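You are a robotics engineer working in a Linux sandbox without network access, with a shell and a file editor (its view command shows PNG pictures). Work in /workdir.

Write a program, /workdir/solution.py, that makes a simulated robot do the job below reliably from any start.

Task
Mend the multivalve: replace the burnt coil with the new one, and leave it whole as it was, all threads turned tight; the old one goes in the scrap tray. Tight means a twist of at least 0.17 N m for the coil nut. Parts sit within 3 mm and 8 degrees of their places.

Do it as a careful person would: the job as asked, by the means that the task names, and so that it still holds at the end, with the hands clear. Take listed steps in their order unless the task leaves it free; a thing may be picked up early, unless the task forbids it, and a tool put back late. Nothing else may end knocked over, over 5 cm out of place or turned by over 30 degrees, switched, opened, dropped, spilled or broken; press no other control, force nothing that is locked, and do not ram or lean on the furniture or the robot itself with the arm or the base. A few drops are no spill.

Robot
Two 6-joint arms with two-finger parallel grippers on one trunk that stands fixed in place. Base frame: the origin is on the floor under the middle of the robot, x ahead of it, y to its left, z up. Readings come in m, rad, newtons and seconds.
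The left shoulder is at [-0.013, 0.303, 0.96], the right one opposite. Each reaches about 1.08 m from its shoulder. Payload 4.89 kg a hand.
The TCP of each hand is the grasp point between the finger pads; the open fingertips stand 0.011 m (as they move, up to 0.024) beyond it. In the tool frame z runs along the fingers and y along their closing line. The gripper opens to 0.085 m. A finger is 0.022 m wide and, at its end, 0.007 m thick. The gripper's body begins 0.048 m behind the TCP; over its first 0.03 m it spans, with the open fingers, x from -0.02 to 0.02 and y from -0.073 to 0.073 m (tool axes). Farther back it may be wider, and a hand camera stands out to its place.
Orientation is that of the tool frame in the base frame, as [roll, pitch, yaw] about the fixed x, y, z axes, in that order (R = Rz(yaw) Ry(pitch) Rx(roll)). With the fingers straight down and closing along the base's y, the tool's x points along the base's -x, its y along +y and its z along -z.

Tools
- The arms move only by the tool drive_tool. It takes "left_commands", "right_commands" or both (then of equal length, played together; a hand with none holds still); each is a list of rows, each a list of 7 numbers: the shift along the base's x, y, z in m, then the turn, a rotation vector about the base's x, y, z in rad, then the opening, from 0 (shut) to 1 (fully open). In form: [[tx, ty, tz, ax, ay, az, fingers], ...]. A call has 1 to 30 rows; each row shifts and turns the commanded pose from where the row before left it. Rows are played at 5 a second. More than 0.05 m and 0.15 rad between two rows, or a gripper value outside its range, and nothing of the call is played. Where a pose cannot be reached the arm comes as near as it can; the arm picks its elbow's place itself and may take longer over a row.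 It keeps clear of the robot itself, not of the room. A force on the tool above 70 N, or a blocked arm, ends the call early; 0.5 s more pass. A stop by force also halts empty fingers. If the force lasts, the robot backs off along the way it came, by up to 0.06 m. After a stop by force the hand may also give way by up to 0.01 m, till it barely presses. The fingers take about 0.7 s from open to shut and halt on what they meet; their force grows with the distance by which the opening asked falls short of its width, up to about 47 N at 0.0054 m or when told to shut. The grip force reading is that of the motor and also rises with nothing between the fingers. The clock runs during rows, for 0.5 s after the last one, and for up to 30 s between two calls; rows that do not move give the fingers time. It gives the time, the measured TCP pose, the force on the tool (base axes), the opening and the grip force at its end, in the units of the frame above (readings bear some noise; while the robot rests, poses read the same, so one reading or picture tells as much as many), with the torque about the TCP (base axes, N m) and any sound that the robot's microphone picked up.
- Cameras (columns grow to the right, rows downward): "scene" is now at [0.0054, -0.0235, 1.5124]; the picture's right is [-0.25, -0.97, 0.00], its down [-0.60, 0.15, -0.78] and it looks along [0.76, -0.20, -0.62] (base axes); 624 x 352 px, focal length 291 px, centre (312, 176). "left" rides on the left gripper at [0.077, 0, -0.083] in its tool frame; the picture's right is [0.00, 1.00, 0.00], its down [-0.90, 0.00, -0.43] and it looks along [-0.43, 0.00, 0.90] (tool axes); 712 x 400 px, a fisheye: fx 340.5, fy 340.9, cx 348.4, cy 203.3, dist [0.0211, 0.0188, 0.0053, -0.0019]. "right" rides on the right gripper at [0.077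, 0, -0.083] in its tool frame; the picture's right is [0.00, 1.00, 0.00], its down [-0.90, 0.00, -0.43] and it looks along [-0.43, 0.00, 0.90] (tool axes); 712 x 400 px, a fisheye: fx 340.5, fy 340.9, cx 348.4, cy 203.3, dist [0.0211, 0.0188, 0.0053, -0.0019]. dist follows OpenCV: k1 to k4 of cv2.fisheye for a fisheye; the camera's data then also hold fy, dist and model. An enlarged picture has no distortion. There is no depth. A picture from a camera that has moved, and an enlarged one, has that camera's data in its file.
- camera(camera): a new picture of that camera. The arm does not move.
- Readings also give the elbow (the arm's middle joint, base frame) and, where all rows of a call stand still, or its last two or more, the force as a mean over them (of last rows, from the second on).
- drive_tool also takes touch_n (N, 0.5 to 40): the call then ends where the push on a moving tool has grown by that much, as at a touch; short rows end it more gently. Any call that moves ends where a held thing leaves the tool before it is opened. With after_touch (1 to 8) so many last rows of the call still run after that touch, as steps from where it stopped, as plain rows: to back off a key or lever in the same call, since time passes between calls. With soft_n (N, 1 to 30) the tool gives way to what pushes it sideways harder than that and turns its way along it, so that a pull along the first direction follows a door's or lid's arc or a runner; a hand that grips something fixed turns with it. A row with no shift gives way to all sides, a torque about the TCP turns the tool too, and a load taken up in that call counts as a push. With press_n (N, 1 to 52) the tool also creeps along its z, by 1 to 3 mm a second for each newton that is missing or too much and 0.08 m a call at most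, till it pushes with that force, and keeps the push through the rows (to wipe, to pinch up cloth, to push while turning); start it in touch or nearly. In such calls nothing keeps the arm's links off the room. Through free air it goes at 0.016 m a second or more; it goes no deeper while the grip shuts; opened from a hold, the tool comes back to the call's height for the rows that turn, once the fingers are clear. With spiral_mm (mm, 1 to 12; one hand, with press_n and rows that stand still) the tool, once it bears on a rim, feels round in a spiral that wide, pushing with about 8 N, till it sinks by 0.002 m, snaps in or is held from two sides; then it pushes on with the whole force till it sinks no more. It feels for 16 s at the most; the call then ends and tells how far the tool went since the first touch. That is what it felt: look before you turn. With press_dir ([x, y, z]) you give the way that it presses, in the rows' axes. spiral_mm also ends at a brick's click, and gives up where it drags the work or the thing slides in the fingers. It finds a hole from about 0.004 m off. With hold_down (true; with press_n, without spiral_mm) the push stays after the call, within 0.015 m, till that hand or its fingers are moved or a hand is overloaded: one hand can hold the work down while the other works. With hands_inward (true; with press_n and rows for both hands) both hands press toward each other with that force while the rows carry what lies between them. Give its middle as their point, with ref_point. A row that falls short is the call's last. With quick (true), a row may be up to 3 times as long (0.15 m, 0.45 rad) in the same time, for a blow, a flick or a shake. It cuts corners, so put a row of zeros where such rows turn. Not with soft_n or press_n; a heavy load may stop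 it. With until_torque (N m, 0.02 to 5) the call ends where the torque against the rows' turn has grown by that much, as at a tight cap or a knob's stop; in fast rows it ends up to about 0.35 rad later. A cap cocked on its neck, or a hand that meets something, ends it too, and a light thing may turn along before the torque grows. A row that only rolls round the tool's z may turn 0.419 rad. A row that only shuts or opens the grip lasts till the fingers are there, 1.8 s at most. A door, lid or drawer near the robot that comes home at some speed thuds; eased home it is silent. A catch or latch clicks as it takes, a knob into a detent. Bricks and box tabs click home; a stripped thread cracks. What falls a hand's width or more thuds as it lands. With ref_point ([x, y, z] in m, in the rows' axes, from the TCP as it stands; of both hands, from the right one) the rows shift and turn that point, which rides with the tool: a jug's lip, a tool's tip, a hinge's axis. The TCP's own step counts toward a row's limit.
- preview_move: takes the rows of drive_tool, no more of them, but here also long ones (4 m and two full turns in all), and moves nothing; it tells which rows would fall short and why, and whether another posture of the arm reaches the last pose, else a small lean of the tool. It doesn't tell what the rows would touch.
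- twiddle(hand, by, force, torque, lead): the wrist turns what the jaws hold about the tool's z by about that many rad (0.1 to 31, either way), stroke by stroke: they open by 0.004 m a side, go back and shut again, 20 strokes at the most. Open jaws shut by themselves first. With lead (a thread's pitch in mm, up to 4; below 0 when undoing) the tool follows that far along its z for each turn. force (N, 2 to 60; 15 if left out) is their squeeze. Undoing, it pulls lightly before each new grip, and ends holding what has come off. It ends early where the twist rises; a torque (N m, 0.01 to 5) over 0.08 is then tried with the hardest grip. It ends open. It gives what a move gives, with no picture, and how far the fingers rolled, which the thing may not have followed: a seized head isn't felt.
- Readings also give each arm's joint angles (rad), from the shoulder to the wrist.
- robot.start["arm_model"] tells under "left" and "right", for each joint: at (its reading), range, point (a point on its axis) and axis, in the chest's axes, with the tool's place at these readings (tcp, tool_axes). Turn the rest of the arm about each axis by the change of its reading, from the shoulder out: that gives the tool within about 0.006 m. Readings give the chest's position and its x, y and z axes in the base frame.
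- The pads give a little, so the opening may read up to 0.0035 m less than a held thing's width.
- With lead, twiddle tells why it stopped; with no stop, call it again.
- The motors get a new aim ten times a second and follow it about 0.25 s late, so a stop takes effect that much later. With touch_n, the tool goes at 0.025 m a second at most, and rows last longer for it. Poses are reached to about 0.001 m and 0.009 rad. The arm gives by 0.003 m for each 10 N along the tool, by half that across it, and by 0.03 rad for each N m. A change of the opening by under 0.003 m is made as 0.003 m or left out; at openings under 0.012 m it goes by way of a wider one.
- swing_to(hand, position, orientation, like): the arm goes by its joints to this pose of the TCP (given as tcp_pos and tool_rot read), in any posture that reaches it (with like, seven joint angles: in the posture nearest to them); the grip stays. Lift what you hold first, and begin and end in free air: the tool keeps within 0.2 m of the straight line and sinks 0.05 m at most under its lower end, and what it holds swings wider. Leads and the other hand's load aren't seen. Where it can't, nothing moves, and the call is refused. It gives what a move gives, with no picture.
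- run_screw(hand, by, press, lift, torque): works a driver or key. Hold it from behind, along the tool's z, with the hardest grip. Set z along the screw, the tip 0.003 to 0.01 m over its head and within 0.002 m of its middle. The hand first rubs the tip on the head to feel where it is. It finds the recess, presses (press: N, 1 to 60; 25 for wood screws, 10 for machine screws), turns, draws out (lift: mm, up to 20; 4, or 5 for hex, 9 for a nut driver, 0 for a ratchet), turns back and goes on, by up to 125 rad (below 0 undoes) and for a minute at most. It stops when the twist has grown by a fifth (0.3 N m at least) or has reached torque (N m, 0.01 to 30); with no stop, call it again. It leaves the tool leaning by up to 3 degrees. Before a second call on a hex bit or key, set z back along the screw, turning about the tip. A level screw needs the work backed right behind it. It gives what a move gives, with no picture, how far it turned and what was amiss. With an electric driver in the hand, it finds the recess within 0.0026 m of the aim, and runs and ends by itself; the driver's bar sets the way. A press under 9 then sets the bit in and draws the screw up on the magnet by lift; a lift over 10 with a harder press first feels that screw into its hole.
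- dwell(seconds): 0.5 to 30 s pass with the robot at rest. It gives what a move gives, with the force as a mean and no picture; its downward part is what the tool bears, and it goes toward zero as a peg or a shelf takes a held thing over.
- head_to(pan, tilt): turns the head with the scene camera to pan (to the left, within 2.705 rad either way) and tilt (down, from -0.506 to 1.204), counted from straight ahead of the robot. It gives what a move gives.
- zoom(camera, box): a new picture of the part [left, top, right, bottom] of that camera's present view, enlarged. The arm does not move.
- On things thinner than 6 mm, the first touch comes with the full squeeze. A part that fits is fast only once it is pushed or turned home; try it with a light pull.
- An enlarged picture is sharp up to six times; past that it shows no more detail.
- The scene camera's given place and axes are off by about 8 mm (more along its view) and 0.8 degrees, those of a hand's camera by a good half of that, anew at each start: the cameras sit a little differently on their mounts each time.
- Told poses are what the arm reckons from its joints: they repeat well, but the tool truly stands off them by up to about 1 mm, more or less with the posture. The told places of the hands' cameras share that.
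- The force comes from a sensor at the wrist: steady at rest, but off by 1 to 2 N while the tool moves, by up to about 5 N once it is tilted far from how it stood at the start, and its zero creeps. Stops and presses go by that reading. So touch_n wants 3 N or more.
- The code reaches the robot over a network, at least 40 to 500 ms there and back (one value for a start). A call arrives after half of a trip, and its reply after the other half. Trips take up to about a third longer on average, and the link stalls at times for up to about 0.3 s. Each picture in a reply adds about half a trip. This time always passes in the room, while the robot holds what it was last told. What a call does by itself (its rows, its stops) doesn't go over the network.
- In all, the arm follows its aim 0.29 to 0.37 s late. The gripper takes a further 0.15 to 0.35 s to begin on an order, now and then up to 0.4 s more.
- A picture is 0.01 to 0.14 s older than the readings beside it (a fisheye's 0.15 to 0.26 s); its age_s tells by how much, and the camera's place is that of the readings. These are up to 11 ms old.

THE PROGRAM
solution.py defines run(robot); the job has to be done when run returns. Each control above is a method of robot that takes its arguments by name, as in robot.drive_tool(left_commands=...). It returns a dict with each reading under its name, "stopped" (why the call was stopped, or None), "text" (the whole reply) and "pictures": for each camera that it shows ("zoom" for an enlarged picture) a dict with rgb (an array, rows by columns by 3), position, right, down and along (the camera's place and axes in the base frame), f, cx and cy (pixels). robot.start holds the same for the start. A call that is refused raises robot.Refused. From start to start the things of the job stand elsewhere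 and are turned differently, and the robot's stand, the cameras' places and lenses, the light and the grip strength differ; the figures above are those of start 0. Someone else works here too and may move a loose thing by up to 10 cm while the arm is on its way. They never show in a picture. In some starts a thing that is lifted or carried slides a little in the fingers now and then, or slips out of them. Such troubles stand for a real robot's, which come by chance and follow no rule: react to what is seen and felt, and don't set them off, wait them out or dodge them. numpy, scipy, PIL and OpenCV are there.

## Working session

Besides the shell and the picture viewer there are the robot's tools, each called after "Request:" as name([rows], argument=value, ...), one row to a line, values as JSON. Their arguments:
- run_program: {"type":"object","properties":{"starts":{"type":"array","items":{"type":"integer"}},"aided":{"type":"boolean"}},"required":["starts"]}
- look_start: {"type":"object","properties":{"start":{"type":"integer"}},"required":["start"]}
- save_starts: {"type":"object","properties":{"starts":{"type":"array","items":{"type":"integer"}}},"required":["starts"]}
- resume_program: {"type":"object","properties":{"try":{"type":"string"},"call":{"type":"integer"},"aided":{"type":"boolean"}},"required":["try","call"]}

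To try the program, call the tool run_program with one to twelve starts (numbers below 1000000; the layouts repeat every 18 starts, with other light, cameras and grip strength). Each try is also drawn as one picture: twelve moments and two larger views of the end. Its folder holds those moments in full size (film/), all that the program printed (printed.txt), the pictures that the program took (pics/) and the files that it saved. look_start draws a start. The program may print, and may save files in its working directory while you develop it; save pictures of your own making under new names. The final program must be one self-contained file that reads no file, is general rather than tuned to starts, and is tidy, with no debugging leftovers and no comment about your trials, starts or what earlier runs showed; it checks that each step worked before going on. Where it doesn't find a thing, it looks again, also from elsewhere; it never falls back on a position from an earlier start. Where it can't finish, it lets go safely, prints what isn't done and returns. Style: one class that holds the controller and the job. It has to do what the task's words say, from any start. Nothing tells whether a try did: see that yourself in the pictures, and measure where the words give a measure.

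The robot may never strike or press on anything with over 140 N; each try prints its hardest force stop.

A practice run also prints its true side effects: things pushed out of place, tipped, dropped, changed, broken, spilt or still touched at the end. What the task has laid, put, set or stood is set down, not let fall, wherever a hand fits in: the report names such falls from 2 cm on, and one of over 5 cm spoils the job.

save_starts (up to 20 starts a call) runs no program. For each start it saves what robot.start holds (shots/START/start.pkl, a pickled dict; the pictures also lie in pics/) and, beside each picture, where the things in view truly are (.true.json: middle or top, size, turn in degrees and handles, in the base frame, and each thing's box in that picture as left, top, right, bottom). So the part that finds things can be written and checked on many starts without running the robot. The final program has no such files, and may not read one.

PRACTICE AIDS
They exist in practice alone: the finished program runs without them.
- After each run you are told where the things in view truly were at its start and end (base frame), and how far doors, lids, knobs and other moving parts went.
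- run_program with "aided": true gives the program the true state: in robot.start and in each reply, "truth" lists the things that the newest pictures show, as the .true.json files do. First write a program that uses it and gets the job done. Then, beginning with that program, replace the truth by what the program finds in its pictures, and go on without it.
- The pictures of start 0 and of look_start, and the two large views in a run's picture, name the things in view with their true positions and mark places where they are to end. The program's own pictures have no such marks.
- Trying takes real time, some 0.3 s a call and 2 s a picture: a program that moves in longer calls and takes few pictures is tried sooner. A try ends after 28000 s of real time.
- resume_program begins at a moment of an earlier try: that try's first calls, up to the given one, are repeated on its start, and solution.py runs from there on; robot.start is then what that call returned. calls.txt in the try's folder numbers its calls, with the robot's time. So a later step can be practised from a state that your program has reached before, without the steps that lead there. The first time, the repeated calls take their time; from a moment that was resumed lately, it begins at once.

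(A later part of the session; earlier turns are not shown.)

```bash
cd /workdir && cat src/b_job.py
```

```text
class Retry(Exception):
    """A step went wrong in a way that a fresh look and another attempt may put right."""


class Mender:
    """The controller and the job."""

    HOVER = .04  # the hand looks at a part from this far above its grasp
    SWING = 2.5  # the wrist winds this far either way when it turns the nut

    def __init__(self, robot):
        self.robot = robot
        self.readings = robot.start
        self.hand = 'left'
        self.opening = 1.
        self.mount = np.zeros(6)             # shift and turn of the hand camera off its told place
        self.valve = np.array([.6, 0, .76])  # the valve's axis at desk height; a guess till found
        self.post = None                     # the same for the post that carries the coil
        self.grid = self.heights = None      # map of the desk: how tall things may be at each point
        self.off_desk = None                 # the points of that map before the desk's edge
        self.tray = None                     # the pose of the scrap tray's rim
        self.label = None                    # the lettering round the burnt coil as it sat
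        self.places = {}                     # where each part was last seen
        self.spins = {}                      # how far the hand has turned each part
        self.failed = []                     # yaw and lean of grasps that have just gone wrong
        self.held = self.load = None         # the part in the hand and its pose in the tool frame
        self.width = None                    # the opening at which it was gripped

    # ---- The job ----

    def run(self):
        steps = [('find the valve, the tray and the new coil', self.survey),
                 ('take the lid off', lambda: self.park(LID)),
                 ('find the post', self.find_post),
                 ('take the nut off', lambda: self.park(NUT)),
                 ('take the collar off', lambda: self.park(COLLAR)),
                 ('note which way the burnt coil faces', self.note_label),
                 ('put the burnt coil in the scrap tray', self.scrap),
                 ('fit the new coil', lambda: self.fit(COIL)),
                 ('turn the new coil the same way', self.match_label),
                 ('fit the collar', lambda: self.fit(COLLAR)),
                 ('start the nut on its thread', lambda: self.fit(NUT)),
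                 ('tighten the nut', self.tighten),
                 ('press the lid on', lambda: self.fit(LID)),
                 ('see that the burnt coil is still in the tray', self.check_scrap)]
        try:
            while steps:
                self.attempt(*steps[0])
                steps.pop(0)
            print('The multivalve is mended.')
        except (RuntimeError, self.robot.Refused) as error:
            print(f'Stopped: {error}. Not done:', '; '.join(name for name, _ in steps))
        for step in (('put down what is held', self.put_down), ('take the hand away', self.withdraw)):
            try:
                self.attempt(*step)
            except (RuntimeError, self.robot.Refused) as error:
                print(f'Not done: {step[0]} ({error})')

    @staticmethod
    def attempt(name, step):
        for _ in range(8):
            try:
                return step()
            except Retry as trouble:
                print(f'Trying again to {name}: {trouble}')
        raise RuntimeError(f'could not {name}')

    def survey(self):
        """Finds the valve, calibrates the hand camera on its knob and maps the desk round it."""
        self.mount = np.zeros(6)
        knob = self.find_valve().middle
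        heading = self.heading(knob)
        pictures, sightings = [], []
        for ahead, left, up, turn in ((-.16, .08, .17, -.15), (-.13, -.1, .17, .35),
                                      (0, 0, .05, -1.7), (0, 0, .05, 1.7), (0, 0, .05, 0)):
            position = knob + ahead * level(heading) + left * level(heading + np.pi / 2) + up * UP
            self.move(self.within_reach(position, heading + turn), heading + turn)
            seen = self.sight(LID, Pose(0, knob, UP), depth=.02, tilt=0, least=.3)
            if seen:
                sightings.append((seen.middle, self.eye()['position'], self.axes))
            elif up < .1:
                self.withdraw()
                raise Retry('the knob went out of sight')
            pictures.append(self.picture())
        knob = self.calibrate(sightings)
        self.open_to(.0425)
        self.go(knob + .035 * UP, heading)
        touched = self.move(knob - .005 * UP, pace=.0015, touch_n=4)
        lid_top = self.tcp[2] - .022
        self.move(self.tcp + self.HOVER * UP)
        if not touched or abs(lid_top + LID.height / 2 - knob[2]) > .015:
            raise Retry('the fingers did not meet the lid')
        knob = self.calibrate(sightings, lid_top + LID.height / 2)
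        self.valve = self.post = knob * FLAT + (lid_top - LID_TOP) * UP
        self.places = {LID: Pose(1, knob, UP)}
        self.map_desk([self.corrected(cam) for cam in pictures])

    def find_valve(self):
        """Tries the scene camera's candidates with the nearer hand; returns the knob's pose."""
        for pan in (None, 0, .7, -.7):
            cam = self.robot.start['pictures']['scene']
            if pan is not None:
                self.stow('left')
                self.stow('right')
                self.robot.head_to(pan=pan, tilt=.7)
                cam = self.robot.camera(camera='scene')['pictures']['scene']
            for place in valve_places(cam, self.valve, .9)[:4]:
                hand, idle = sorted(('left', 'right'), key=lambda side: apart(place, self.shoulder(side)))
                if not .35 < apart(place, self.shoulder(hand)) < 1:
                    continue
                self.stow(idle)
                self.hand = hand
                heading = self.heading(place)
                self.open_to(.085)
                self.go(self.within_reach(place - .12 * level(heading) + .32 * UP, heading), heading)
                for closer in valve_places(self.picture(), place, .2)[:1]:
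                    guess = Pose(0, closer + (LID.seat + LID.hang) * UP, UP)
                    knob = self.sight(LID, guess, span=.04, depth=.04, tilt=0)
                    if knob:
                        return knob
        raise RuntimeError('the valve is nowhere to be seen')

    def calibrate(self, sightings, height=None):
        """Finds the camera's mount that makes all sightings of the knob agree; returns its place."""
        def misses(x):
            turn = Rotation.from_rotvec(x[3:6]).as_matrix()
            return np.array([eye + axes @ (x[:3] + turn @ axes.T @ (seen - eye)) - x[6:]
                             for seen, eye, axes in sightings])

        def residuals(x):
            along = np.sum(misses(x) * unit(rays), 1, keepdims=True)
            return np.r_[(misses(x) - along * unit(rays)).ravel() / .0002,
                         along[:, 0] / (.0002 + .03 * np.sum(rays**2, 1)), x[:3] / .005, x[3:6] / .01,
                         0 if height is None else (x[8] - height) / .0001]

        rays = np.array([seen - eye for seen, eye, _ in sightings])
        x = least_squares(residuals, np.r_[np.zeros(6), sightings[-1][0]], x_scale=.001).x
        if np.max(np.linalg.norm(misses(x), axis=1) / np.linalg.norm(rays, axis=1)) > .02:
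            raise Retry('the views of the knob disagree')
        self.mount = x[:6]
        return x[6:]

    def map_desk(self, pictures):
        """Maps what stands round the valve and finds the scrap tray and the new coil there."""
        self.grid = plane(self.valve, .6, CELL)
        self.heights = np.min([height_bounds(cam, self.grid) for cam in pictures], 0)
        if inside(self.heights == 0).max() < .03:
            raise Retry('no bare desk is in sight')
        self.off_desk = before_desk(self.grid, self.heights == 0)
        self.heights[self.off_desk] = 0
        self.heights[(apart(self.grid, self.valve) < .11) & (self.heights > 0)] = .012
        self.tray = fit_tray(pictures, self.valve + TRAY_RIM * UP, .36)
        if self.tray.score < .22:
            self.find_tray(.36)
        area = plane(self.valve + COIL.hang * UP, .45, .002)
        coils = [pose for cam in pictures for pose in rough_poses(cam, COIL, area, [0], [UP], True)]
        self.places[COIL] = max(coils + [Pose(.3, self.valve, UP)], key=lambda pose: pose.score)
        if self.places[COIL].score < .38:
            self.search(COIL)
        coil = self.places[COIL].middle
        self.heights = np.minimum(self.heights, height_bounds(next(self.lookouts(coil)), self.grid))
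        self.heights[(apart(self.grid, coil) < .035) & (self.heights < .12)] = 0

    def find_post(self):
        """Finds the nut in the open housing, then measures its place from right above."""
        for _ in range(2):
            self.travel(self.home(NUT).middle + (self.HOVER + .02) * UP, self.heading(self.post))
            nut = self.sight(NUT, self.home(NUT)) or self.search(NUT, self.home(NUT).middle)
            self.post = nut.middle * FLAT + self.valve * UP
        self.places.update({part: self.home(part) for part in (NUT, COLLAR, BURNT)})

    def park(self, part):
        """Stands the part upright on free desk, by several grasps if it has to be turned over."""
        for _ in range(5):
            self.pick(part)
            if self.set_down(*self.free_spots()).axis[2] > .95:
                return
        raise Retry('it does not stand upright')

    def scrap(self):
        self.pick(BURNT)
        self.find_tray(.16)
        self.set_down((self.tray.middle - (TRAY_RIM - TRAY_FLOOR) * UP)[None], np.zeros(1))
        if not self.in_tray(BURNT):
            raise Retry('it is not inside the tray')

    def check_scrap(self):
        if self.held or not self.in_tray(BURNT):
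            self.scrap()

    def in_tray(self, part):
        self.find_tray(.16)
        middle = (self.sight(part, self.places[part], depth=.01) or self.search(part)).middle
        return self.past_rim(middle) < -.008 and middle[2] < self.tray.middle[2]

    def fit(self, part):
        """Puts the part back on the valve and checks that it sits there."""
        self.pick(part)
        if not self.holds_upright():
            self.park(part)
            self.pick(part)
        home = self.home(part).middle
        heading = self.heading(self.post)
        unturned = np.clip(wrap(-self.spins[part] - heading), -self.SWING, self.SWING)
        self.carry(home + (.128 - part.seat) * UP, heading + {NUT: self.SWING, COIL: 0}.get(part, unturned))
        if not self.holds_upright():
            raise Retry('it has tilted in the fingers')
        drop = self.carried().middle[2] - home[2] - (.007 if part == NUT else 0)
        short = self.lower(drop, 5, slow=drop)
        if short > .004:
            before = self.tcp[2]
            self.drive(np.zeros((3, 6)), press_n=8, spiral_mm=3)
            short = self.lower(short - before + self.tcp[2], 8, slow=drop)
        if abs(short) > .004:
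            self.move(self.tcp + (drop - short) * UP, pace=.005)
            raise Retry('it did not go home')
        if part == NUT:
            self.move(self.tcp - .0015 * UP)
            self.turn(-2 * self.SWING, .13, PITCH, ref_point=list((self.post - self.tcp) * FLAT))
        if part == LID:
            self.press_home()
        seen = self.release()
        if apart(seen.middle, home) > .002 or seen.axis[2] < np.cos(.1):
            raise Retry('it sits askew')
        if seen.middle[2] - home[2] > {NUT: .008, LID: .001}.get(part, .002):
            raise Retry('it sits too high')

    def note_label(self):
        self.label = self.look_round(BURNT)

    def match_label(self):
        """Turns the new coil on the post until its label faces the way the burnt one's did."""
        if self.held or not self.on_valve(COIL):
            self.fit(COIL)
        for _ in range(3):
            angle, likeness = turn_between(self.label, self.look_round(COIL))
            if likeness < .3:
                break
            if abs(angle) < .08:
                return
            self.grasp(COIL, self.heading(self.post) - angle / 2, 0.)
            self.turn(angle, .13, ref_point=list((self.post - self.tcp) * FLAT))
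            self.release()
        print('The label of the new coil may not face the way the old one did.')

    def press_home(self):
        for force in (15, 27, 39, 50):
            self.drive(np.zeros((8, 6)), press_n=force)
            if any(sound in self.readings['text'] for sound in ('snap', 'click')):
                break
        self.drive(np.zeros((5, 6)), press_n=2)

    def unscrew(self):
        """Undoes the nut stroke by stroke until a light pull lifts it; ends holding it."""
        for _ in range(14):
            self.regrip_nut(-self.SWING)
            self.turn(2 * self.SWING, .3, PITCH)
            nut = self.carried()
            if not self.move(self.tcp + .005 * UP, pace=.001, touch_n=4):
                return
            self.let_go(nut)
        raise RuntimeError('the nut does not come off')

    def tighten(self):
        """Runs the nut down with a light grip, then turns it to the torque with a firm one."""
        self.approach(NUT)
        for _ in range(14):
            self.regrip_nut(self.SWING, firm=False)
            tight = self.turn(.5 - 2 * self.SWING, .2, PITCH, until_torque=.13) and self.torque_up()
            self.let_go(self.carried())
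            if tight:
                break
        else:
            raise RuntimeError('the nut does not get tight')
        self.approach(NUT)
        if self.places[NUT].middle[2] - self.home(NUT).middle[2] > .002:
            self.fit(NUT)
            raise Retry('the nut had jammed above its seat')

    def torque_up(self):
        """Turns the held nut on in small steps; tells whether its twist has become enough."""
        self.open_to(0)
        peak = 0
        for _ in range(20):
            self.drive([[0, 0, 0, 0, 0, -.04]] + 4 * [np.zeros(6)])
            twist = self.reading('moment')[2]
            if twist > TIGHT or twist < peak - .1 and peak > .22:
                return True
            peak = max(peak, twist)
        return False

    def regrip_nut(self, wound, firm=True):
        """Winds the open hand round the nut on its post and grips it."""
        yaw = self.heading(self.post) + wound
        self.turn(yaw - self.attitude[0], .4)
        nut = self.sight(NUT, self.places[NUT], span=.004, tilt=0) or self.places[NUT]
        self.places[NUT] = nut._replace(middle=self.post * FLAT + nut.middle * UP)
        self.grasp(NUT, yaw, 0., 0 if firm else 2 * NUT.radius - .004)

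    def put_down(self):
        if self.held:
            self.set_down(*self.free_spots())

    def withdraw(self):
        """Takes the hand up and away, first lowering whatever it still holds onto what is below."""
        if self.held:
            self.lower(self.tcp[2] - self.valve[2], 4)
            self.let_go(self.carried())
< truncated lines 311-537 >
...e, .004, .003, [UP], 0).middle))
        return sum(views)

    def look_over(self, centre, height, turn):
        """Brings the hand over the point, at this height over the desk or as low as there is room."""
        yaw = self.heading(centre) + turn
        over = centre * FLAT + self.valve * UP + .01 * level(yaw)
        choices = self.within_reach(over + np.outer(np.linspace(height, .33, 5), UP), yaw)
        self.travel(choices[self.best_pose(choices, np.full(5, yaw), 0, np.arange(5) * .2)], yaw)

    def lookouts(self, last):
        """Wide pictures from over the place where a thing last was, then from round the valve."""
        stands = [(last, .2, 0), (last, .2, 1.6), (last, .3, -1.6), (self.valve, .3, 0)]
        stands += [(self.valve + .2 * level(self.heading(self.valve) + side), .3, turn)
                   for side, turn in ((1.6, -.8), (3.1, 2.5), (-1.6, .8))]
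        for stand in stands:
            self.look_over(*stand)
            yield self.corrected(self.picture())

    def find_tray(self, reach):
        for cam in self.lookouts(self.tray.middle):
            tray = fit_tray([cam], self.tray.middle, reach)
            if tray.score > .29:
                self.tray = tray
                return
        raise RuntimeError('the scrap tray is nowhere to be seen')

    def search(self, part, last=None):
        """Looks for a part that is not where it was, until two views agree on how it lies."""
        last = self.places[part].middle if last is None else last
        for cam in self.lookouts(last):
            turn = np.copysign(1.1, self.heading(self.tcp) - self.attitude[0])
            for first in self.sightings(cam, part, last)[:2]:
                self.look_over(first.middle, first.middle[2] - self.valve[2] + .1, turn)
                second = self.sight(part, first, .012, .012, .08, least=.3)
                if second and abs(second.axis @ first.axis) > .96 and self.could_rest(part, second, .008):
                    ray = unit(first.middle - cam['position'])
                    if np.linalg.norm(np.cross(second.middle - first.middle, ray)) < .005:
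                        self.places[part] = second
                        return second
        raise RuntimeError(f'the {part.name} is nowhere to be seen')

    def sightings(self, cam, part, last):
        """Takes close looks at the likely places in a wide picture; returns what may be the part."""
        found = []
        for guess in self.guesses(cam, part, last):
            depth = min(.01 + self.support(part, guess), .03)
            seen = self.sight(part, guess, .012, depth, .12, any_way(), .3)
            if seen and self.could_rest(part, seen, .014):
                found.append(seen)
                if seen.score > .42:
                    break
        return sorted(found, key=lambda pose: -pose.score)

    def guesses(self, cam, part, last):
        """The places worth a close look: lone spots on bare desk, then the best outlines."""
        area = plane(last * FLAT + (self.valve[2] + part.hang) * UP, .4, .002)
        lone = [pose for pose in specks(cam, part, area) if self.support(part, pose) == 0
                and not self.off_desk[apart(self.grid, pose.middle) < CELL].all()]
        guesses, rays = [self.home(part)] * bool(apart(last, self.valve) < .06), []
        for guess in lone[:2] + rough_poses(cam, part, area, (0, -.03, -.06, -.09), any_way()[::2], True):
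            ray = unit(guess.middle - cam['position'])
            if len(rays) < 7 and all(np.linalg.norm(ray - other) > .03 for other in rays) \
                    and colour_match(cam, part, guess) and self.could_rest(part, guess, .02):
                guesses.append(guess)
                rays.append(ray)
        return guesses

    def support(self, part, pose):
        """The height of the tallest thing that the part could lie on there."""
        return self.obstacles(part)[apart(self.grid, pose.middle) < part.foot].max(initial=0)

    def could_rest(self, part, pose, tolerance):
        """Whether the part would lie on something in this pose, and not in another part's place."""
        bottom = pose.middle[2] - self.valve[2] - breadth(part, pose.axis[2]) / 2
        highest = self.support(part, pose) + part.hang - part.height / 2
        taken = any(np.linalg.norm(pose.middle - there.middle) < .006
                    for other, there in self.places.items() if other != part)
        return bool(-tolerance < bottom < highest + tolerance and not taken)

    # ---- Keeping clear ----

    def past_rim(self, points):
        """How far the points lie outside the tray, as seen from above."""
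        sides = np.stack([self.tray.axis, np.cross(UP, self.tray.axis)], 1)
        return np.max(np.abs((points - self.tray.middle) @ sides) - TRAY_HALF, -1)

    def pillars(self, ignored):
        """The valve and the parts that are not in the hand, as upright cylinders: top and radius."""
        away = unit(self.valve - self.post)
        pillars = [(self.valve + x * away + y * np.cross(UP, away) + z * UP, r) for x, y, z, r in VALVE]
        pillars += [(pose.middle + breadth(part, pose.axis[2]) / 2 * UP, part.foot)
                    for part, pose in self.places.items() if part not in (ignored, self.held)]
        return pillars + [(self.post + POST_TOP * UP, .007)]

    def obstacles(self, ignored=None):
        """The desk map with the valve, the tray and the parts put in where they are now."""
        heights = np.where(self.past_rim(self.grid) < 0, 0, self.heights)
        heights[np.abs(self.past_rim(self.grid)) < .003] = TRAY_RIM
        for top, radius in self.pillars(ignored):
            under = apart(self.grid, top) < radius
            heights[under] = np.maximum(heights[under], top[2] - self.valve[2])
        return heights

    def fouling(self, part, tcp, axes):
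        """For each grasp of the part, how badly the open fingers would meet its neighbours."""
        pads = np.array([(x, side * (part.radius + y), z) for x in (-.011, 0, .011) for side in (-1, 1)
                         for y in (.005, .013) for z in (TIPS, .01, -.01)])
        points = tcp[:, None] + pads @ axes.transpose(0, 2, 1)
        gaps = [np.maximum(apart(points, top) - r, points[..., 2] - top[2]) for top, r in self.pillars(part)]
        gaps.append(np.maximum(np.abs(self.past_rim(points)) - .006, points[..., 2] - self.tray.middle[2]))
        return 15 * np.clip(1 - np.min(gaps, (0, 2)) / .002, 0, 5)

    def clearances(self, ignored=None):
        """Level distances to the nearest thing, for each cm of height."""
        heights = self.obstacles(ignored)
        solids = [heights > max(z - .008, 0) for z in np.arange(30) * .01]
        return np.array([inside(~solid) - inside(solid) for solid in solids])

    def shoulder(self, hand):
        start = self.robot.start
        return np.add(start['chest position'], start['arm_model'][hand]['point'][0])

    def heading(self, point):
        """The heading of the arm's plane when its wrist is over the point."""
        offset = point - self.shoulder(self.hand)
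        aside = np.arcsin(.134 / np.maximum(apart(offset, 0), .134))
        return np.arctan2(offset[..., 1], offset[..., 0]) + (aside if self.hand == 'left' else -aside)

    def arm(self, tcp, axes):
        """Points along the wrist and the forearm's end, and the reach to spare, for tool poses."""
        wrist = tcp - .242 * axes[..., 2]
        left = level(self.heading(wrist) + np.pi / 2)
        back = unit(np.cross(left, axes[..., 2]))
        forearm = wrist + .1 * back + (.134 if self.hand == 'left' else -.134) * left
        inward = self.shoulder(self.hand) - forearm
        wound_up = np.sum(back * axes[..., 0], -1) < np.cos(2.8)
        points = [wrist + .1 * back, (wrist + .1 * back + forearm) / 2, forearm, forearm + .1 * unit(inward)]
        return np.stack(points, -2), .808 - np.linalg.norm(inward, axis=-1) - wound_up

    def within_reach(self, positions, yaw, lean=0.):
        """The positions, drawn toward the shoulder as far as the arm needs."""
        inward = .002 * unit((self.shoulder(self.hand) - positions) * FLAT)
        spare = self.arm(positions + np.multiply.outer(np.arange(200), inward), tool_axes(yaw, lean))[1]
        return positions + np.argmax(spare > 0, 0)[..., None] * inward

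    def crowding(self, layers, tcp, yaw, lean):
        """For each tool pose, how badly the arm and its load come within 2 cm of things."""
        axes = tool_axes(yaw, lean)
        centres = [tcp[:, None] + HAND[:, :3] @ axes.transpose(0, 2, 1), self.arm(tcp, axes)[0]]
        radii = [HAND[:, 3], (.055, .06, .078, .07)]
        if self.held:
            rim = (self.held.foot - .012) * level(np.arange(12) * np.pi / 6) * np.resize([1, 1, .3], 12)[:, None]
            centres.append((tcp + axes @ self.load.middle)[:, None] + rim + (.009 - self.held.hang) * UP)
            radii.append(np.full(12, .012))
        offsets, radii = np.hstack(centres) - self.grid[0, 0], np.hstack(radii)
        cells = np.clip(np.rint(offsets[..., :2] / CELL).astype(int), 0, len(self.grid) - 1)
        layer = np.clip(np.rint((offsets[..., 2] - .8 * radii) / .01).astype(int), 0, len(layers) - 1)
        gaps = layers[layer, cells[..., 0], cells[..., 1]]
        gaps = np.where(radii > .015, np.minimum(gaps, offsets[..., 2]), gaps) - radii
        return np.sum(np.clip(1 - gaps / .02, 0, 3)**2 * np.where(radii > .015, 4, 1), 1)

    def pose_cost(self, tcp, yaw, lean, ignored=None):
        """What speaks against each tool pose, and against leaving it upward."""
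        layers = self.clearances(ignored)
        return sum(self.crowding(layers, point, yaw, lean) + 500 * (self.arm(point, tool_axes(yaw, lean))[1] < 0)
                   for point in (tcp, tcp + self.HOVER * UP))

    def best_pose(self, tcp, yaw, lean, cost, ignored=None):
        cost = cost + self.pose_cost(tcp, yaw, lean, ignored)
        if cost.min() > 900:
            raise RuntimeError('the place is out of reach')
        return cost.argmin()

    # ---- Moving ----

    def reading(self, name):
        return np.array(self.readings[f'{self.hand}_{name}'])

    @property
    def tcp(self):
        return self.reading('tcp_pos')

    @property
    def axes(self):
        return Rotation.from_euler('xyz', self.reading('tool_rot')).as_matrix()

    @property
    def attitude(self):
        """The tool's yaw, counted the way the wrist is wound, and its lean."""
        _, y, z = self.axes.T
        heading = self.heading(self.tcp - .242 * z)
        yaw = heading + wrap(np.arctan2(-y[0], y[1]) - heading)
        return yaw, np.arctan2(z @ level(yaw), -z[2])

    def drive(self, rows, **options):
        """Plays the rows; tells whether a touch or torque that was asked for ended them."""
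        stopped = None
        for first in range(0, len(rows), 30):
            commands = [[*map(float, row), self.opening] for row in rows[first:first + 30]]
            self.readings = self.robot.drive_tool(**{self.hand + '_commands': commands}, **options)
            stopped = self.readings['stopped']
            if stopped:
                break
        if stopped and self.held:
            self.readings = self.robot.dwell(seconds=.5)
        if self.held and self.reading('grip_width') < self.width - .005:
            part = self.held
            self.let_go(self.carried())
            self.search(part)
            raise Retry(f'the {part.name} slipped out of the fingers')
        if stopped and not options.keys() & {'touch_n', 'until_torque', 'press_n'}:
            raise Retry(stopped)
        return bool(stopped)

    def open_to(self, width):
        if abs(width / .085 - self.opening) > .03:
            self.opening = min(float(width / .085), 1.)
            self.drive(np.zeros((2, 6)))

    def move(self, position, yaw=None, lean=0., pace=.025, **options):
        """A straight move at about pace per row; without yaw the orientation stays."""
        shift, start = position - self.tcp, np.array(self.attitude)
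        change = np.zeros(2) if yaw is None else (yaw, lean) - start
        done = np.linspace(0, 1, int(np.linalg.norm(shift) / pace + np.linalg.norm(change) / .09) + 2)
        if not options:
            done = np.r_[done**2 * (3 - 2 * done), 1]
        points, attitudes = self.tcp + done[:, None] * shift, (start + done[:, None] * change).T
        if np.linalg.norm(change) > .1:
            points[1:] = self.within_reach(points, *attitudes)[1:]
        frames = tool_axes(*attitudes)
        if yaw is not None:
            frames[0] = self.axes
        turns = Rotation.from_matrix(frames[1:] @ frames[:-1].transpose(0, 2, 1)).as_rotvec()
        return self.drive(np.hstack([np.diff(points, axis=0), turns]), **options)

    def go(self, position, yaw, lean=0.):
        """A straight move through free air that makes sure of its end."""
        for _ in range(2):
            turn = np.linalg.norm(self.axes - tool_axes(yaw, lean))
            if np.linalg.norm(position - self.tcp) > .0006 or turn > .015:
                self.move(position, yaw, lean)
        if np.linalg.norm(position - self.tcp) > .004:
            raise Retry('the arm fell short of a pose')

    def turn(self, angle, pace, pitch=0., **options):
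        """Turns the tool about the vertical, following a right-hand thread of this pitch."""
        pace = pace if apart(self.axes[:, 2], 0) < .015 else min(pace, .13)
        count = int(abs(angle) / pace) + 1
        row = np.array([0, 0, pitch / (2 * np.pi), 0, 0, 1]) * angle / count
        return self.drive([row] * count + [np.zeros(6)], **options)

    def travel(self, position, yaw, lean=0.):
        """Goes up, across and down to the pose, as low as the things on the way allow."""
        layers, lowest = self.clearances(), max(self.tcp[2], position[2])
        line = np.linspace(self.tcp * FLAT, position * FLAT, 24)
        attitudes = np.linspace(self.attitude, (yaw, lean), 24).T
        length = apart(position, self.tcp) + np.ptp(attitudes, axis=1) @ (.1, .2)
        routes = [self.within_reach(line + height * UP, *attitudes)
                  for height in np.arange(lowest, max(lowest, self.valve[2] + .34) + .01, .015)]
        route = min(routes, key=lambda r: length * self.crowding(layers, r, *attitudes).mean() + .02 * r[0, 2])
        if np.linalg.norm(route[0] - self.tcp) > .005:
            self.move(route[0])
        self.move(route[-1], yaw, lean)
        if self.tcp[2] > position[2] + .005:
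            if self.move(position, pace=.005, touch_n=8) or self.tcp[2] > position[2] + .005:
                self.failed.append((yaw, lean))
                self.move(route[-1])
                raise Retry('the arm met something on its way down')
        self.go(position, yaw, lean)

    def stow(self, hand):
        """Takes an arm up and back, out of the other's way."""
        self.hand = hand
        self.move(self.shoulder(hand) + (.32, 0, .24), 0)


def run(robot):
    Mender(robot).run()
```

```bash
cd /workdir && sed -n 305,540p src/b_job.py
```

```text
    def withdraw(self):
        """Takes the hand up and away, first lowering whatever it still holds onto what is below."""
        if self.held:
            self.lower(self.tcp[2] - self.valve[2], 4)
            self.let_go(self.carried())
        self.move(self.tcp + .03 * UP, pace=.008)
        clear = self.tcp * FLAT + max(self.tcp[2], self.valve[2] + .32) * UP
        self.move(self.within_reach(clear, *self.attitude))

    # ---- Taking and putting ----

    def home(self, part):
        axis = self.valve if part == LID else self.post
        return Pose(1, axis + (part.seat + part.hang) * UP, UP)

    def on_valve(self, part):
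        pose, home = self.places[part], self.home(part)
        return apart(pose.middle, home.middle) < .005 and pose.middle[2] > home.middle[2] - .005

    def pick(self, part):
        """Takes the part from wherever it is, unless it is in the hand already."""
        if self.held:
            return self.check_load()
        yaw, lean = self.approach(part)
        fitted = self.on_valve(part)
        if fitted and part == NUT:
            self.unscrew()
        else:
            self.grasp(part, yaw, lean)
        self.move(self.tcp + .025 * UP, pace=.0025 if fitted else .005)
        middle = self.carried().middle
        underside = middle[2] - part.hang - self.valve[2]
        if apart(middle, self.post) < part.foot and underside < .13:
            self.move(self.tcp + (.13 - underside) * UP, pace=.008)

    def approach(self, part):
        """Brings the open hand over the part and sees that it is there; returns yaw and lean."""
        for _ in range(5):
            expected = self.places[part]
            yaw, lean = self.plan_grasp(part)
            hover = self.grasp_point(part, yaw, lean) + self.HOVER * UP
            self.travel(hover, yaw, lean)
            self.open_to(2 * part.radius + .016)
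            seen = self.places[part] = self.sight(part, expected, tilt=.04) or self.search(part)
            if np.linalg.norm(seen.middle - expected.middle) < .01 and seen.axis @ expected.axis > .995:
                if np.linalg.norm(self.tcp - hover) > .01:
                    self.travel(hover, yaw, lean)
                return yaw, lean
        raise Retry(f'no steady view of the {part.name}')

    def plan_grasp(self, part):
        """The yaw and lean that are in reach, keep clear of things and let the part be stood up."""
        _, middle, axis = self.places[part]
        heading = self.heading(middle)
        if self.on_valve(part) and (abs(axis[2]) > .9 or part == NUT):
            return heading, 0.
        if apart(axis, 0) < .15:
            turns, axis = wrap(np.arange(32) * np.pi / 16), np.sign(axis[2]) * UP
        else:
            step = np.pi / 2 if abs(axis[2]) < .3 and part != LID else np.pi
            turns = wrap(np.arctan2(axis[1], axis[0]) - heading + np.arange(0, 6, step))
            axis = unit(axis * FLAT) if abs(axis[2]) < .08 else axis
        yaw, lean = (a.ravel() for a in np.meshgrid(heading + turns, np.arange(-10, 7) * np.pi / 32))
        final, quarters = stance(axis @ tool_axes(yaw, lean))
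        regrasps = quarters + (quarters + np.abs(final) > .15)
        cost = 2 * np.abs(lean) + .3 * np.abs(yaw - heading) + (30 if part == LID else .5) * np.abs(final)
        cost += 5 * regrasps * (part != BURNT)
        for bad_yaw, bad_lean in self.failed:
            cost += 20 * np.exp(-(wrap(yaw - bad_yaw, np.pi) / .5)**2 - ((lean - bad_lean) / .4)**2)
        tcp = self.grasp_point(part, yaw, lean)
        best = self.best_pose(tcp, yaw, lean, cost + self.fouling(part, tcp, tool_axes(yaw, lean)), part)
        return yaw[best], lean[best]

    def grasp_point(self, part, yaw, lean):
        """The TCP that gets the part's middle well between the pads, but keeps their corners off
        what it rests on, both now and when it is set down."""
        def overhang(lean, room):
            lean = np.asarray(lean)[..., None]
            corner = up * np.cos(lean) - across * np.sin(lean) + .011 * np.abs(np.sin(lean))
            return np.maximum(corner - np.asarray(room)[..., None], 0)

        _, middle, axis = self.places[part]
        axes, (across, up) = tool_axes(yaw, lean), HOLDS
        final, quarters = stance(axis @ axes)
        cost = .2 * np.abs(across) - up + 10 * overhang(lean, breadth(part, axis[2]) / 2 - .0015)
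        best = np.argmin(cost + 2 * overhang(final, breadth(part, 1 - quarters % 2) / 2 + .002), -1)
        return middle - across[best, None] * axes[..., 0] - (TIPS - up[best, None]) * axes[..., 2]

    def grasp(self, part, yaw, lean, opening=0.):
        _, middle, axis = self.places[part]
        point = self.grasp_point(part, yaw, lean)
        width = breadth(part, round(axis @ level(yaw + np.pi / 2)))
        self.failed.append((yaw, lean))
        self.open_to(width + .012)
        self.go(point * FLAT + self.tcp * UP, yaw, lean)
        if not self.move(point, pace=.004, touch_n=5):
            self.go(point, yaw, lean)
        elif self.tcp[2] > point[2] + part.height / 4:
            self.move(point + self.HOVER * UP, pace=.01)
            raise Retry(f'the hand met something above the {part.name}')
        self.open_to(opening)
        self.width = self.reading('grip_width')
        if abs(self.width - width) > .0035:
            self.open_to(max(width, self.width) + .012)
            self.move(point + self.HOVER * UP, pace=.01)
            raise Retry(f'the fingers missed the {part.name}')
        self.failed.clear()
        self.spins[part] = self.spins.get(part, 0) - yaw
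        self.held = part
        self.load = Pose(1, (middle - self.tcp) @ self.axes * (1, 0, 1), axis @ self.axes)

    def carried(self):
        """The held part's pose in the base frame."""
        return Pose(1, self.tcp + self.axes @ self.load.middle, self.axes @ self.load.axis)

    def holds_upright(self):
        return self.load.axis[2] < -np.cos(.13)

    def check_load(self):
        """Sees how the held part lies in the fingers now."""
        seen = self.sight(self.held, self.carried(), span=.012, depth=.012, tilt=.05)
        if seen:
            self.load = Pose(seen.score, (seen.middle - self.tcp) @ self.axes, seen.axis @ self.axes)

    def carry(self, middle, yaw):
        """Brings the held part to this place, set square, allowing for any slide on the way."""
        before, lean = self.load, stance(self.load.axis)[0]
        self.travel(middle + .008 * UP - tool_axes(yaw, lean) @ self.load.middle, yaw, lean)
        self.check_load()
        if abs(self.load.axis @ before.axis) < np.cos(.2):
            raise Retry('it has turned in the fingers')
        lean += wrap(stance(self.load.axis)[0] - lean, np.pi / 2)
        self.go(middle - tool_axes(yaw, lean) @ self.load.middle, yaw, lean)

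    def free_spots(self):
        """Places on bare desk for the held part, each with a cost: the best are roomy, near the
        valve, well back from the desk's edge and easy to take it from again."""
        part = self.held
        bare = (self.obstacles() == 0) & ~self.off_desk & (self.past_rim(self.grid) > 0)
        spots, room, edge = (a[::3, ::3] for a in (self.grid, inside(bare) - part.foot, inside(~self.off_desk)))
        cost = 6 * apart(spots, self.valve) + 2 * apart(spots, self.tcp)
        cost -= 40 * np.minimum(room, .045) + 8 * np.minimum(edge, .15)
        if part != COIL:
            cost += 6 * np.maximum(0, 1 - apart(spots, self.places[COIL].middle) / (.12 + 2 * part.foot))
        usable = (room > .008) & (apart(spots, self.valve) < .42)
        usable &= self.arm(spots + .13 * UP, tool_axes(self.heading(spots), 0))[1] > 0
        if not usable.any():
            raise RuntimeError(f'no room on the desk for the {part.name}')
        return spots[usable], cost[usable]

    def set_down(self, spots, cost):
        """Sets the held part on the best of these spots; returns how it is then seen to lie."""
        part, (lean, quarters) = self.held, stance(self.load.axis)
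        turns = np.tile(np.arange(-6, 7) * .4, len(spots))
        middles = np.repeat(spots, 13, 0) + (part.radius if quarters == 1 else part.hang) * UP
        cost, yaw = np.repeat(cost, 13) + .3 * np.abs(turns), self.heading(middles) + turns
        if quarters and part != BURNT:
            axis = tool_axes(yaw, lean) @ self.load.axis
            next_yaw = np.arctan2(axis[:, 1], axis[:, 0]) if quarters == 1 else yaw
            next_point = middles - TIPS * tool_axes(next_yaw, LEANS[0])[..., 2]
            cost += np.minimum(self.pose_cost(next_point, next_yaw, LEANS[0]), 50)
        best = self.best_pose(middles - tool_axes(yaw, lean) @ self.load.middle, yaw, lean, cost)
        self.carry(middles[best] + .035 * UP, yaw[best])
        if abs(self.lower(.035, 4)) > .006:
            self.heights[apart(self.grid, middles[best]) < part.foot] += .02
            self.move(self.tcp + .035 * UP)
            raise Retry('the spot was not free')
        return self.release()

    def lower(self, drop, force, slow=.006):
        """Goes down to a touch expected after drop; returns how far short of that it came."""
        goal = self.tcp - drop * UP
        if drop <= slow or not self.move(goal + slow * UP, pace=.005, touch_n=force + 1):
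            self.move(goal - .007 * UP, pace=.0015, touch_n=force)
        return self.tcp[2] - goal[2]

    def let_go(self, pose):
        part, self.held = self.held, None
        self.places[part] = pose
        self.spins[part] += self.attitude[0]
        self.open_to(self.width + .012)

    def release(self):
        """Lets the part go, rises and returns where it is then seen to be."""
        part = self.held
        self.let_go(self.carried())
        self.move(self.tcp + self.HOVER * UP, pace=.008)
        self.places[part] = self.sight(part, self.places[part], span=.012, tilt=.04) or self.search(part)
        return self.places[part]

    # ---- Seeing ----

    def eye(self):
        """The hand camera's data at the present pose, without a picture."""
        start, cam = self.robot.start, dict(self.robot.start['pictures'][self.hand])
        turn = self.axes @ Rotation.from_euler('xyz', start[self.hand + '_tool_rot']).as_matrix().T
        cam['position'] = self.tcp + turn @ (cam['position'] - np.array(start[self.hand + '_tcp_pos']))
        return dict(cam, tool=self.axes, **{key: turn @ cam[key] for key in ('right', 'down', 'along')})

    def corrected(self, cam):
        turn = cam['tool'] @ Rotation.from_rotvec(self.mount[3:]).as_matrix() @ cam['tool'].T
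        return dict(cam, position=cam['position'] + cam['tool'] @ self.mount[:3],
                    **{key: turn @ cam[key] for key in ('right', 'down', 'along')})

    def picture(self):
        cam = dict(self.robot.camera(camera=self.hand)['pictures'][self.hand], tool=self.axes)
        cam['clear'] = past_fingers(self.corrected(cam), self.tcp, self.axes, self.reading('grip_width'))
        return cam

    def zoom(self, point, reach):
        """An enlarged picture of what lies within reach of the point."""
        eye = self.corrected(self.eye())
        size = np.array(eye['rgb'].shape[1::-1])
        half = int(np.clip(eye['f'] * reach / np.linalg.norm(point - eye['position']), 60, size[1] / 2))
        u, v = (int(x) for x in np.clip(project(eye, point), half, size - half))
        reply = self.robot.zoom(camera=self.hand, box=[u - half, v - half, u + half, v + half])
        return self.corrected(dict(reply['pictures']['zoom'], tool=self.axes))

    def sight(self, part, guess, span=.025, depth=.005, tilt=.02, axes=None, least=.27):
        """The part's pose from a close look round the guess, or None if it is not there."""
        cam = self.zoom(guess.middle, span + 1.5 * part.radius)
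        pose = fit_part(cam, part, guess.middle, span, depth, axes or [guess.axis], tilt)
        return pose if pose.score > least else None

    def look_round(self, part):
        """The lettering all round the coil that sits on the post."""
        middle, heading, views = self.home(part).middle, self.heading(self.post), []
        self.travel(middle + (self.HOVER + .02) * UP, heading)
        for wound in np.radians([-135, -45, 45, 135]):
            self.turn(heading + wound - self.attitude[0], .4)
            cam = self.zoom(middle, 2 * part.radius)
            views.append(lettering(cam, fit_part(cam, part, middle, .004, .003, [UP], 0).middle))
        return sum(views)

    def look_over(self, centre, height, turn):
```

```bash
cd /workdir && sed -n 215,290p runs/024_start41/log.txt; cat runs/024_start41/printed.txt | head -40
```

```text
RELEASE  t=313
      314.2 n2 [0.0 0.0 0.0] at [705.2 573.2 807.5] [0.439 -0.000] F [0.1 -0.1 0.8] Mz 0.00 w 44.1 g 0 
      316.3 n7 [0.0 0.0 40.0] at [704.9 572.9 847.4] [0.439 0.000] F [-0.1 0.4 0.3] Mz -0.02 w 44.1 g 0 
    see#37 burnt coil 0.54 [705.7 573.4 787.8] d [0.3 -0.2 -0.1] ax [0.000 0.007 1.000] ERR [0.7 0.4 -0.2] tilt 0 yaw -31.0 0.6s
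      319.0 n6 [0.0 0.0 120.9] at [704.7 572.9 968.5] [0.439 0.000] F [0.0 -0.2 0.0] Mz -0.01 w 44.1 g 0 
      320.1 n2 [9.4 4.6 -0.2] at [713.8 577.2 968.7] [0.439 -0.000] F [-0.4 0.0 0.4] Mz 0.01 w 44.1 g 0 
    wide#38
    tray 0.39 [705.0 575.3 793.3] ERR [-0.0 0.3]
    see#39 burnt coil 0.54 [706.1 573.1 787.3] d [0.4 -0.2 -0.5] ax [0.001 -0.005 1.000] ERR [1.1 0.1 -0.7] tilt 0 yaw -31.0 0.6s
FIT new coil t=320
PLAN_GRASP new coil t=320
  yaw-heading 0.00 lean 0.00
      327.1 n26 [137.2 -415.9 0.0] at [851.8 161.9 968.5] [-0.150 -0.001] F [0.2 0.2 0.3] Mz 0.00 w 44.1 g 0 
      333.1 n26 [-0.8 -0.6 -125.4] at [852.1 162.1 843.7] [-0.150 -0.001] F [0.1 -0.2 0.8] Mz 0.02 w 44.1 g 0 {'touch_n': 8}
      334.2 n2 [-1.1 -0.8 -0.6] at [851.4 160.8 843.5] [-0.161 -0.002] F [0.1 -0.2 0.7] Mz 0.00 w 44.1 g 0 
      335.3 n2 [-0.4 0.5 -0.4] at [850.4 161.3 842.7] [-0.151 -0.002] F [0.0 -0.2 0.5] Mz 0.00 w 44.1 g 0 
      336.8 n2 [0.0 0.0 0.0] at [850.4 161.3 842.7] [-0.151 -0.002] F [0.0 0.1 0.5] Mz -0.01 w 48.0 g 0 
  MOVED coil [0.85, 0.163, 0.784] -> [0.916, 0.211, 0.784] tilt 0
    see#40 new coil 0.02 [886.7 181.4 773.6] d [35.7 20.1 -9.7] ax [0.153 0.022 -0.988] ERR [-29.3 -29.6 -10.4] tilt 0 yaw 40.0 0.7s
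SEARCH new coil t=337
      339.8 n7 [0.0 0.0 125.6] at [850.4 161.6 968.3] [-0.151 0.002] F [0.1 0.4 0.1] Mz -0.01 w 48.0 g 0 
      340.9 n2 [10.5 -1.8 -0.0] at [860.9 160.0 967.8] [-0.151 -0.000] F [-0.5 0.0 0.6] Mz 0.00 w 48.0 g 0 
    wide#41
    see#42 new coil 0.59 [915.7 210.6 784.3] d [-1.3 1.3 1.0] ax [0.005 0.007 1.000] ERR [-0.3 -0.4 0.3] tilt 0 yaw 40.0 0.7s
      347.0 n16 [48.8 43.8 0.0] at [909.6 203.3 968.5] [-1.196 0.003] F [-0.3 -0.1 0.0] Mz 0.00 w 48.0 g 0 
      STOP stopped in row 13 (left hand): the force on the to 
      350.2 n17 [9.8 -2.0 -84.2] at [916.7 202.5 917.4] [-1.195 0.012] F [0.3 -0.1 2.1] Mz 0.01 w 48.0 g 0 {'touch_n': 8}
      351.7 n4 [-7.0 1.3 50.4] at [909.0 203.9 967.4] [-1.196 -0.000] F [0.1 0.2 -0.1] Mz 0.00 w 48.0 g 0 
  !! search Retry('the arm met something on its way down')
  !! fit Retry('the arm met something on its way down')
FIT new coil t=352
PLAN_GRASP new coil t=352
  yaw-heading 0.20 lean 0.00
      356.1 n18 [-58.0 -42.6 0.0] at [850.7 161.1 967.4] [0.044 0.002] F [0.3 -0.1 0.7] Mz -0.01 w 48.0 g 0 
      361.9 n25 [0.3 0.2 -124.3] at [850.7 161.4 842.5] [0.043 0.002] F [0.2 0.3 1.0] Mz 0.01 w 48.0 g 0 {'touch_n': 8}
      363.0 n2 [0.3 -0.1 0.6] at [850.8 161.3 843.4] [0.043 0.002] F [-0.2 0.1 0.7] Mz 0.01 w 48.0 g 0 
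    see#43 new coil 0.04 [882.7 138.1 777.3] d [31.7 -23.2 -6.0] ax [0.001 -0.003 1.000] ERR [-33.3 -72.9 -6.7] tilt 0 yaw 40.0 0.7s
SEARCH new coil t=363
      365.8 n6 [0.0 0.0 124.9] at [851.2 161.1 967.8] [0.043 0.002] F [0.0 -0.1 0.1] Mz -0.01 w 48.0 g 0 
      367.3 n4 [9.7 -1.3 0.5] at [861.0 160.3 968.6] [-0.154 -0.004] F [-0.2 0.1 0.0] Mz -0.01 w 48.0 g 0 
      368.4 n2 [-0.1 -0.5 -0.3] at [861.5 159.2 968.3] [-0.154 0.002] F [-0.1 0.3 0.1] Mz -0.01 w 48.0 g 0 
      369.5 n2 [-0.6 0.6 -0.0] at [860.4 159.8 968.4] [-0.154 -0.005] F [-0.1 0.0 0.5] Mz 0.00 w 48.0 g 0 
    wide#44
    see#45 new coil 0.60 [915.8 210.8 783.7] d [-1.2 1.5 0.4] ax [0.005 0.005 1.000] ERR [-0.2 -0.2 -0.3] tilt 0 yaw 40.0 0.7s
      375.9 n16 [49.5 44.2 0.0] at [909.7 204.7 968.7] [-1.184 -0.000] F [-0.2 -0.8 0.1] Mz -0.01 w 48.0 g 0 
      STOP stopped in row 14 (left hand): the force on the to 
      379.2 n18 [9.9 -3.2 -85.0] at [915.7 201.8 917.5] [-1.184 0.009] F [0.2 -0.1 1.7] Mz 0.02 w 48.0 g 0 {'touch_n': 8}
      380.7 n4 [-5.8 2.2 50.9] at [909.7 204.6 968.5] [-1.183 0.005] F [0.1 0.1 -0.2] Mz -0.01 w 48.0 g 0 
  !! search Retry('the arm met something on its way down')
  !! fit Retry('the arm met something on its way down')
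FIT new coil t=381
PLAN_GRASP new coil t=381
  yaw-heading 0.39 lean 0.00
      385.5 n20 [-58.7 -43.3 0.0] at [850.4 160.4 967.7] [0.236 -0.002] F [0.1 0.0 0.6] Mz 0.00 w 48.0 g 0 
      391.2 n25 [0.6 0.9 -124.6] at [851.1 161.2 843.3] [0.236 -0.002] F [-0.1 -0.1 1.3] Mz 0.00 w 48.0 g 0 {'touch_n': 8}
    see#46 new coil 0.03 [875.8 160.6 781.3] d [24.8 -0.7 -2.0] ax [-0.189 -0.042 0.981] ERR [-40.2 -50.4 -2.7] tilt 0 yaw 40.0 0.7s
SEARCH new coil t=391
      394.0 n6 [0.0 0.0 125.0] at [850.7 161.0 968.1] [0.236 -0.002] F [-0.1 0.0 -0.3] Mz -0.01 w 48.0 g 0 
      395.9 n6 [10.2 -1.2 0.2] at [861.2 159.8 968.3] [-0.156 -0.004] F [-0.2 0.2 0.3] Mz -0.01 w 48.0 g 0 
    wide#47
    see#48 new coil 0.59 [915.5 210.8 784.2] d [-1.4 1.6 0.9] ax [0.006 0.007 1.000] ERR [-0.5 -0.2 0.2] tilt 0 yaw 40.0 0.6s
      399.3 n3 [0.0 0.0 45.0] at [860.7 159.3 1013.2] [-0.156 -0.004] F [0.1 -0.1 0.2] Mz -0.01 w 48.0 g 0 
      403.6 n18 [38.7 65.0 0.1] at [899.8 224.2 1013.3] [1.013 0.000] F [-0.1 -0.5 0.5] Mz 0.00 w 48.0 g 0 
      STOP stopped in row 21 (left hand): the force on the to 
      408.4 n27 [21.0 -4.9 -129.1] at [914.8 220.9 927.6] [1.009 0.002] F [-1.6 1.9 1.1] Mz 0.04 w 48.0 g 0 {'touch_n': 8}
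      410.1 n5 [-15.4 3.4 85.7] at [899.2 224.1 1012.8] [1.009 0.003] F [-0.4 -0.1 0.1] Mz 0.00 w 48.0 g 0 
  !! search Retry('the arm met something on its way down')
  !! fit Retry('the arm met something on its way down')
FIT new coil t=410
PLAN_GRASP new coil t=410
  yaw-heading 0.20 lean 0.00
      413.9 n15 [-48.2 -62.8 0.0] at [850.4 161.4 1012.8] [0.044 -0.002] F [-0.1 -0.1 0.5] Mz 0.01 w 48.0 g 0 
      422.1 n34 [0.6 -0.1 -169.7] at [850.5 161.4 843.4] [0.044 0.000] F [-0.2 -0.4 0.9] Mz 0.01 w 48.0 g 0 {'touch_n': 8}
    see#49 new coil 0.05 [874.8 185.1 788.3] d [23.8 23.8 5.0] ax [-0.135 -0.050 0.990] ERR [-41.2 -25.9 4.3] tilt 0 yaw 40.0 0.6s
SEARCH new coil t=422
      424.9 n6 [0.0 0.0 124.9] at [850.2 161.3 967.7] [0.044 -0.000] F [-0.5 0.0 0.0] Mz -0.02 w 48.0 g 0 
Trying again to fit the new coil: the arm met something on its way down
Trying again to fit the new coil: the arm met something on its way down
Trying again to fit the new coil: the arm met something on its way down
Trying again to fit the new coil: the arm met something on its way down
Trying again to fit the new coil: the arm met something on its way down
Trying again to fit the new coil: the arm met something on its way down
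Trying again to fit the new coil: the arm met something on its way down
Trying again to fit the new coil: the arm met something on its way down
Stopped: could not fit the new coil. Not done: fit the new coil; turn the new coil the same way; fit the collar; start the nut on its thread; tighten the nut; press the lid on; see that the burnt coil is still in the tray
```

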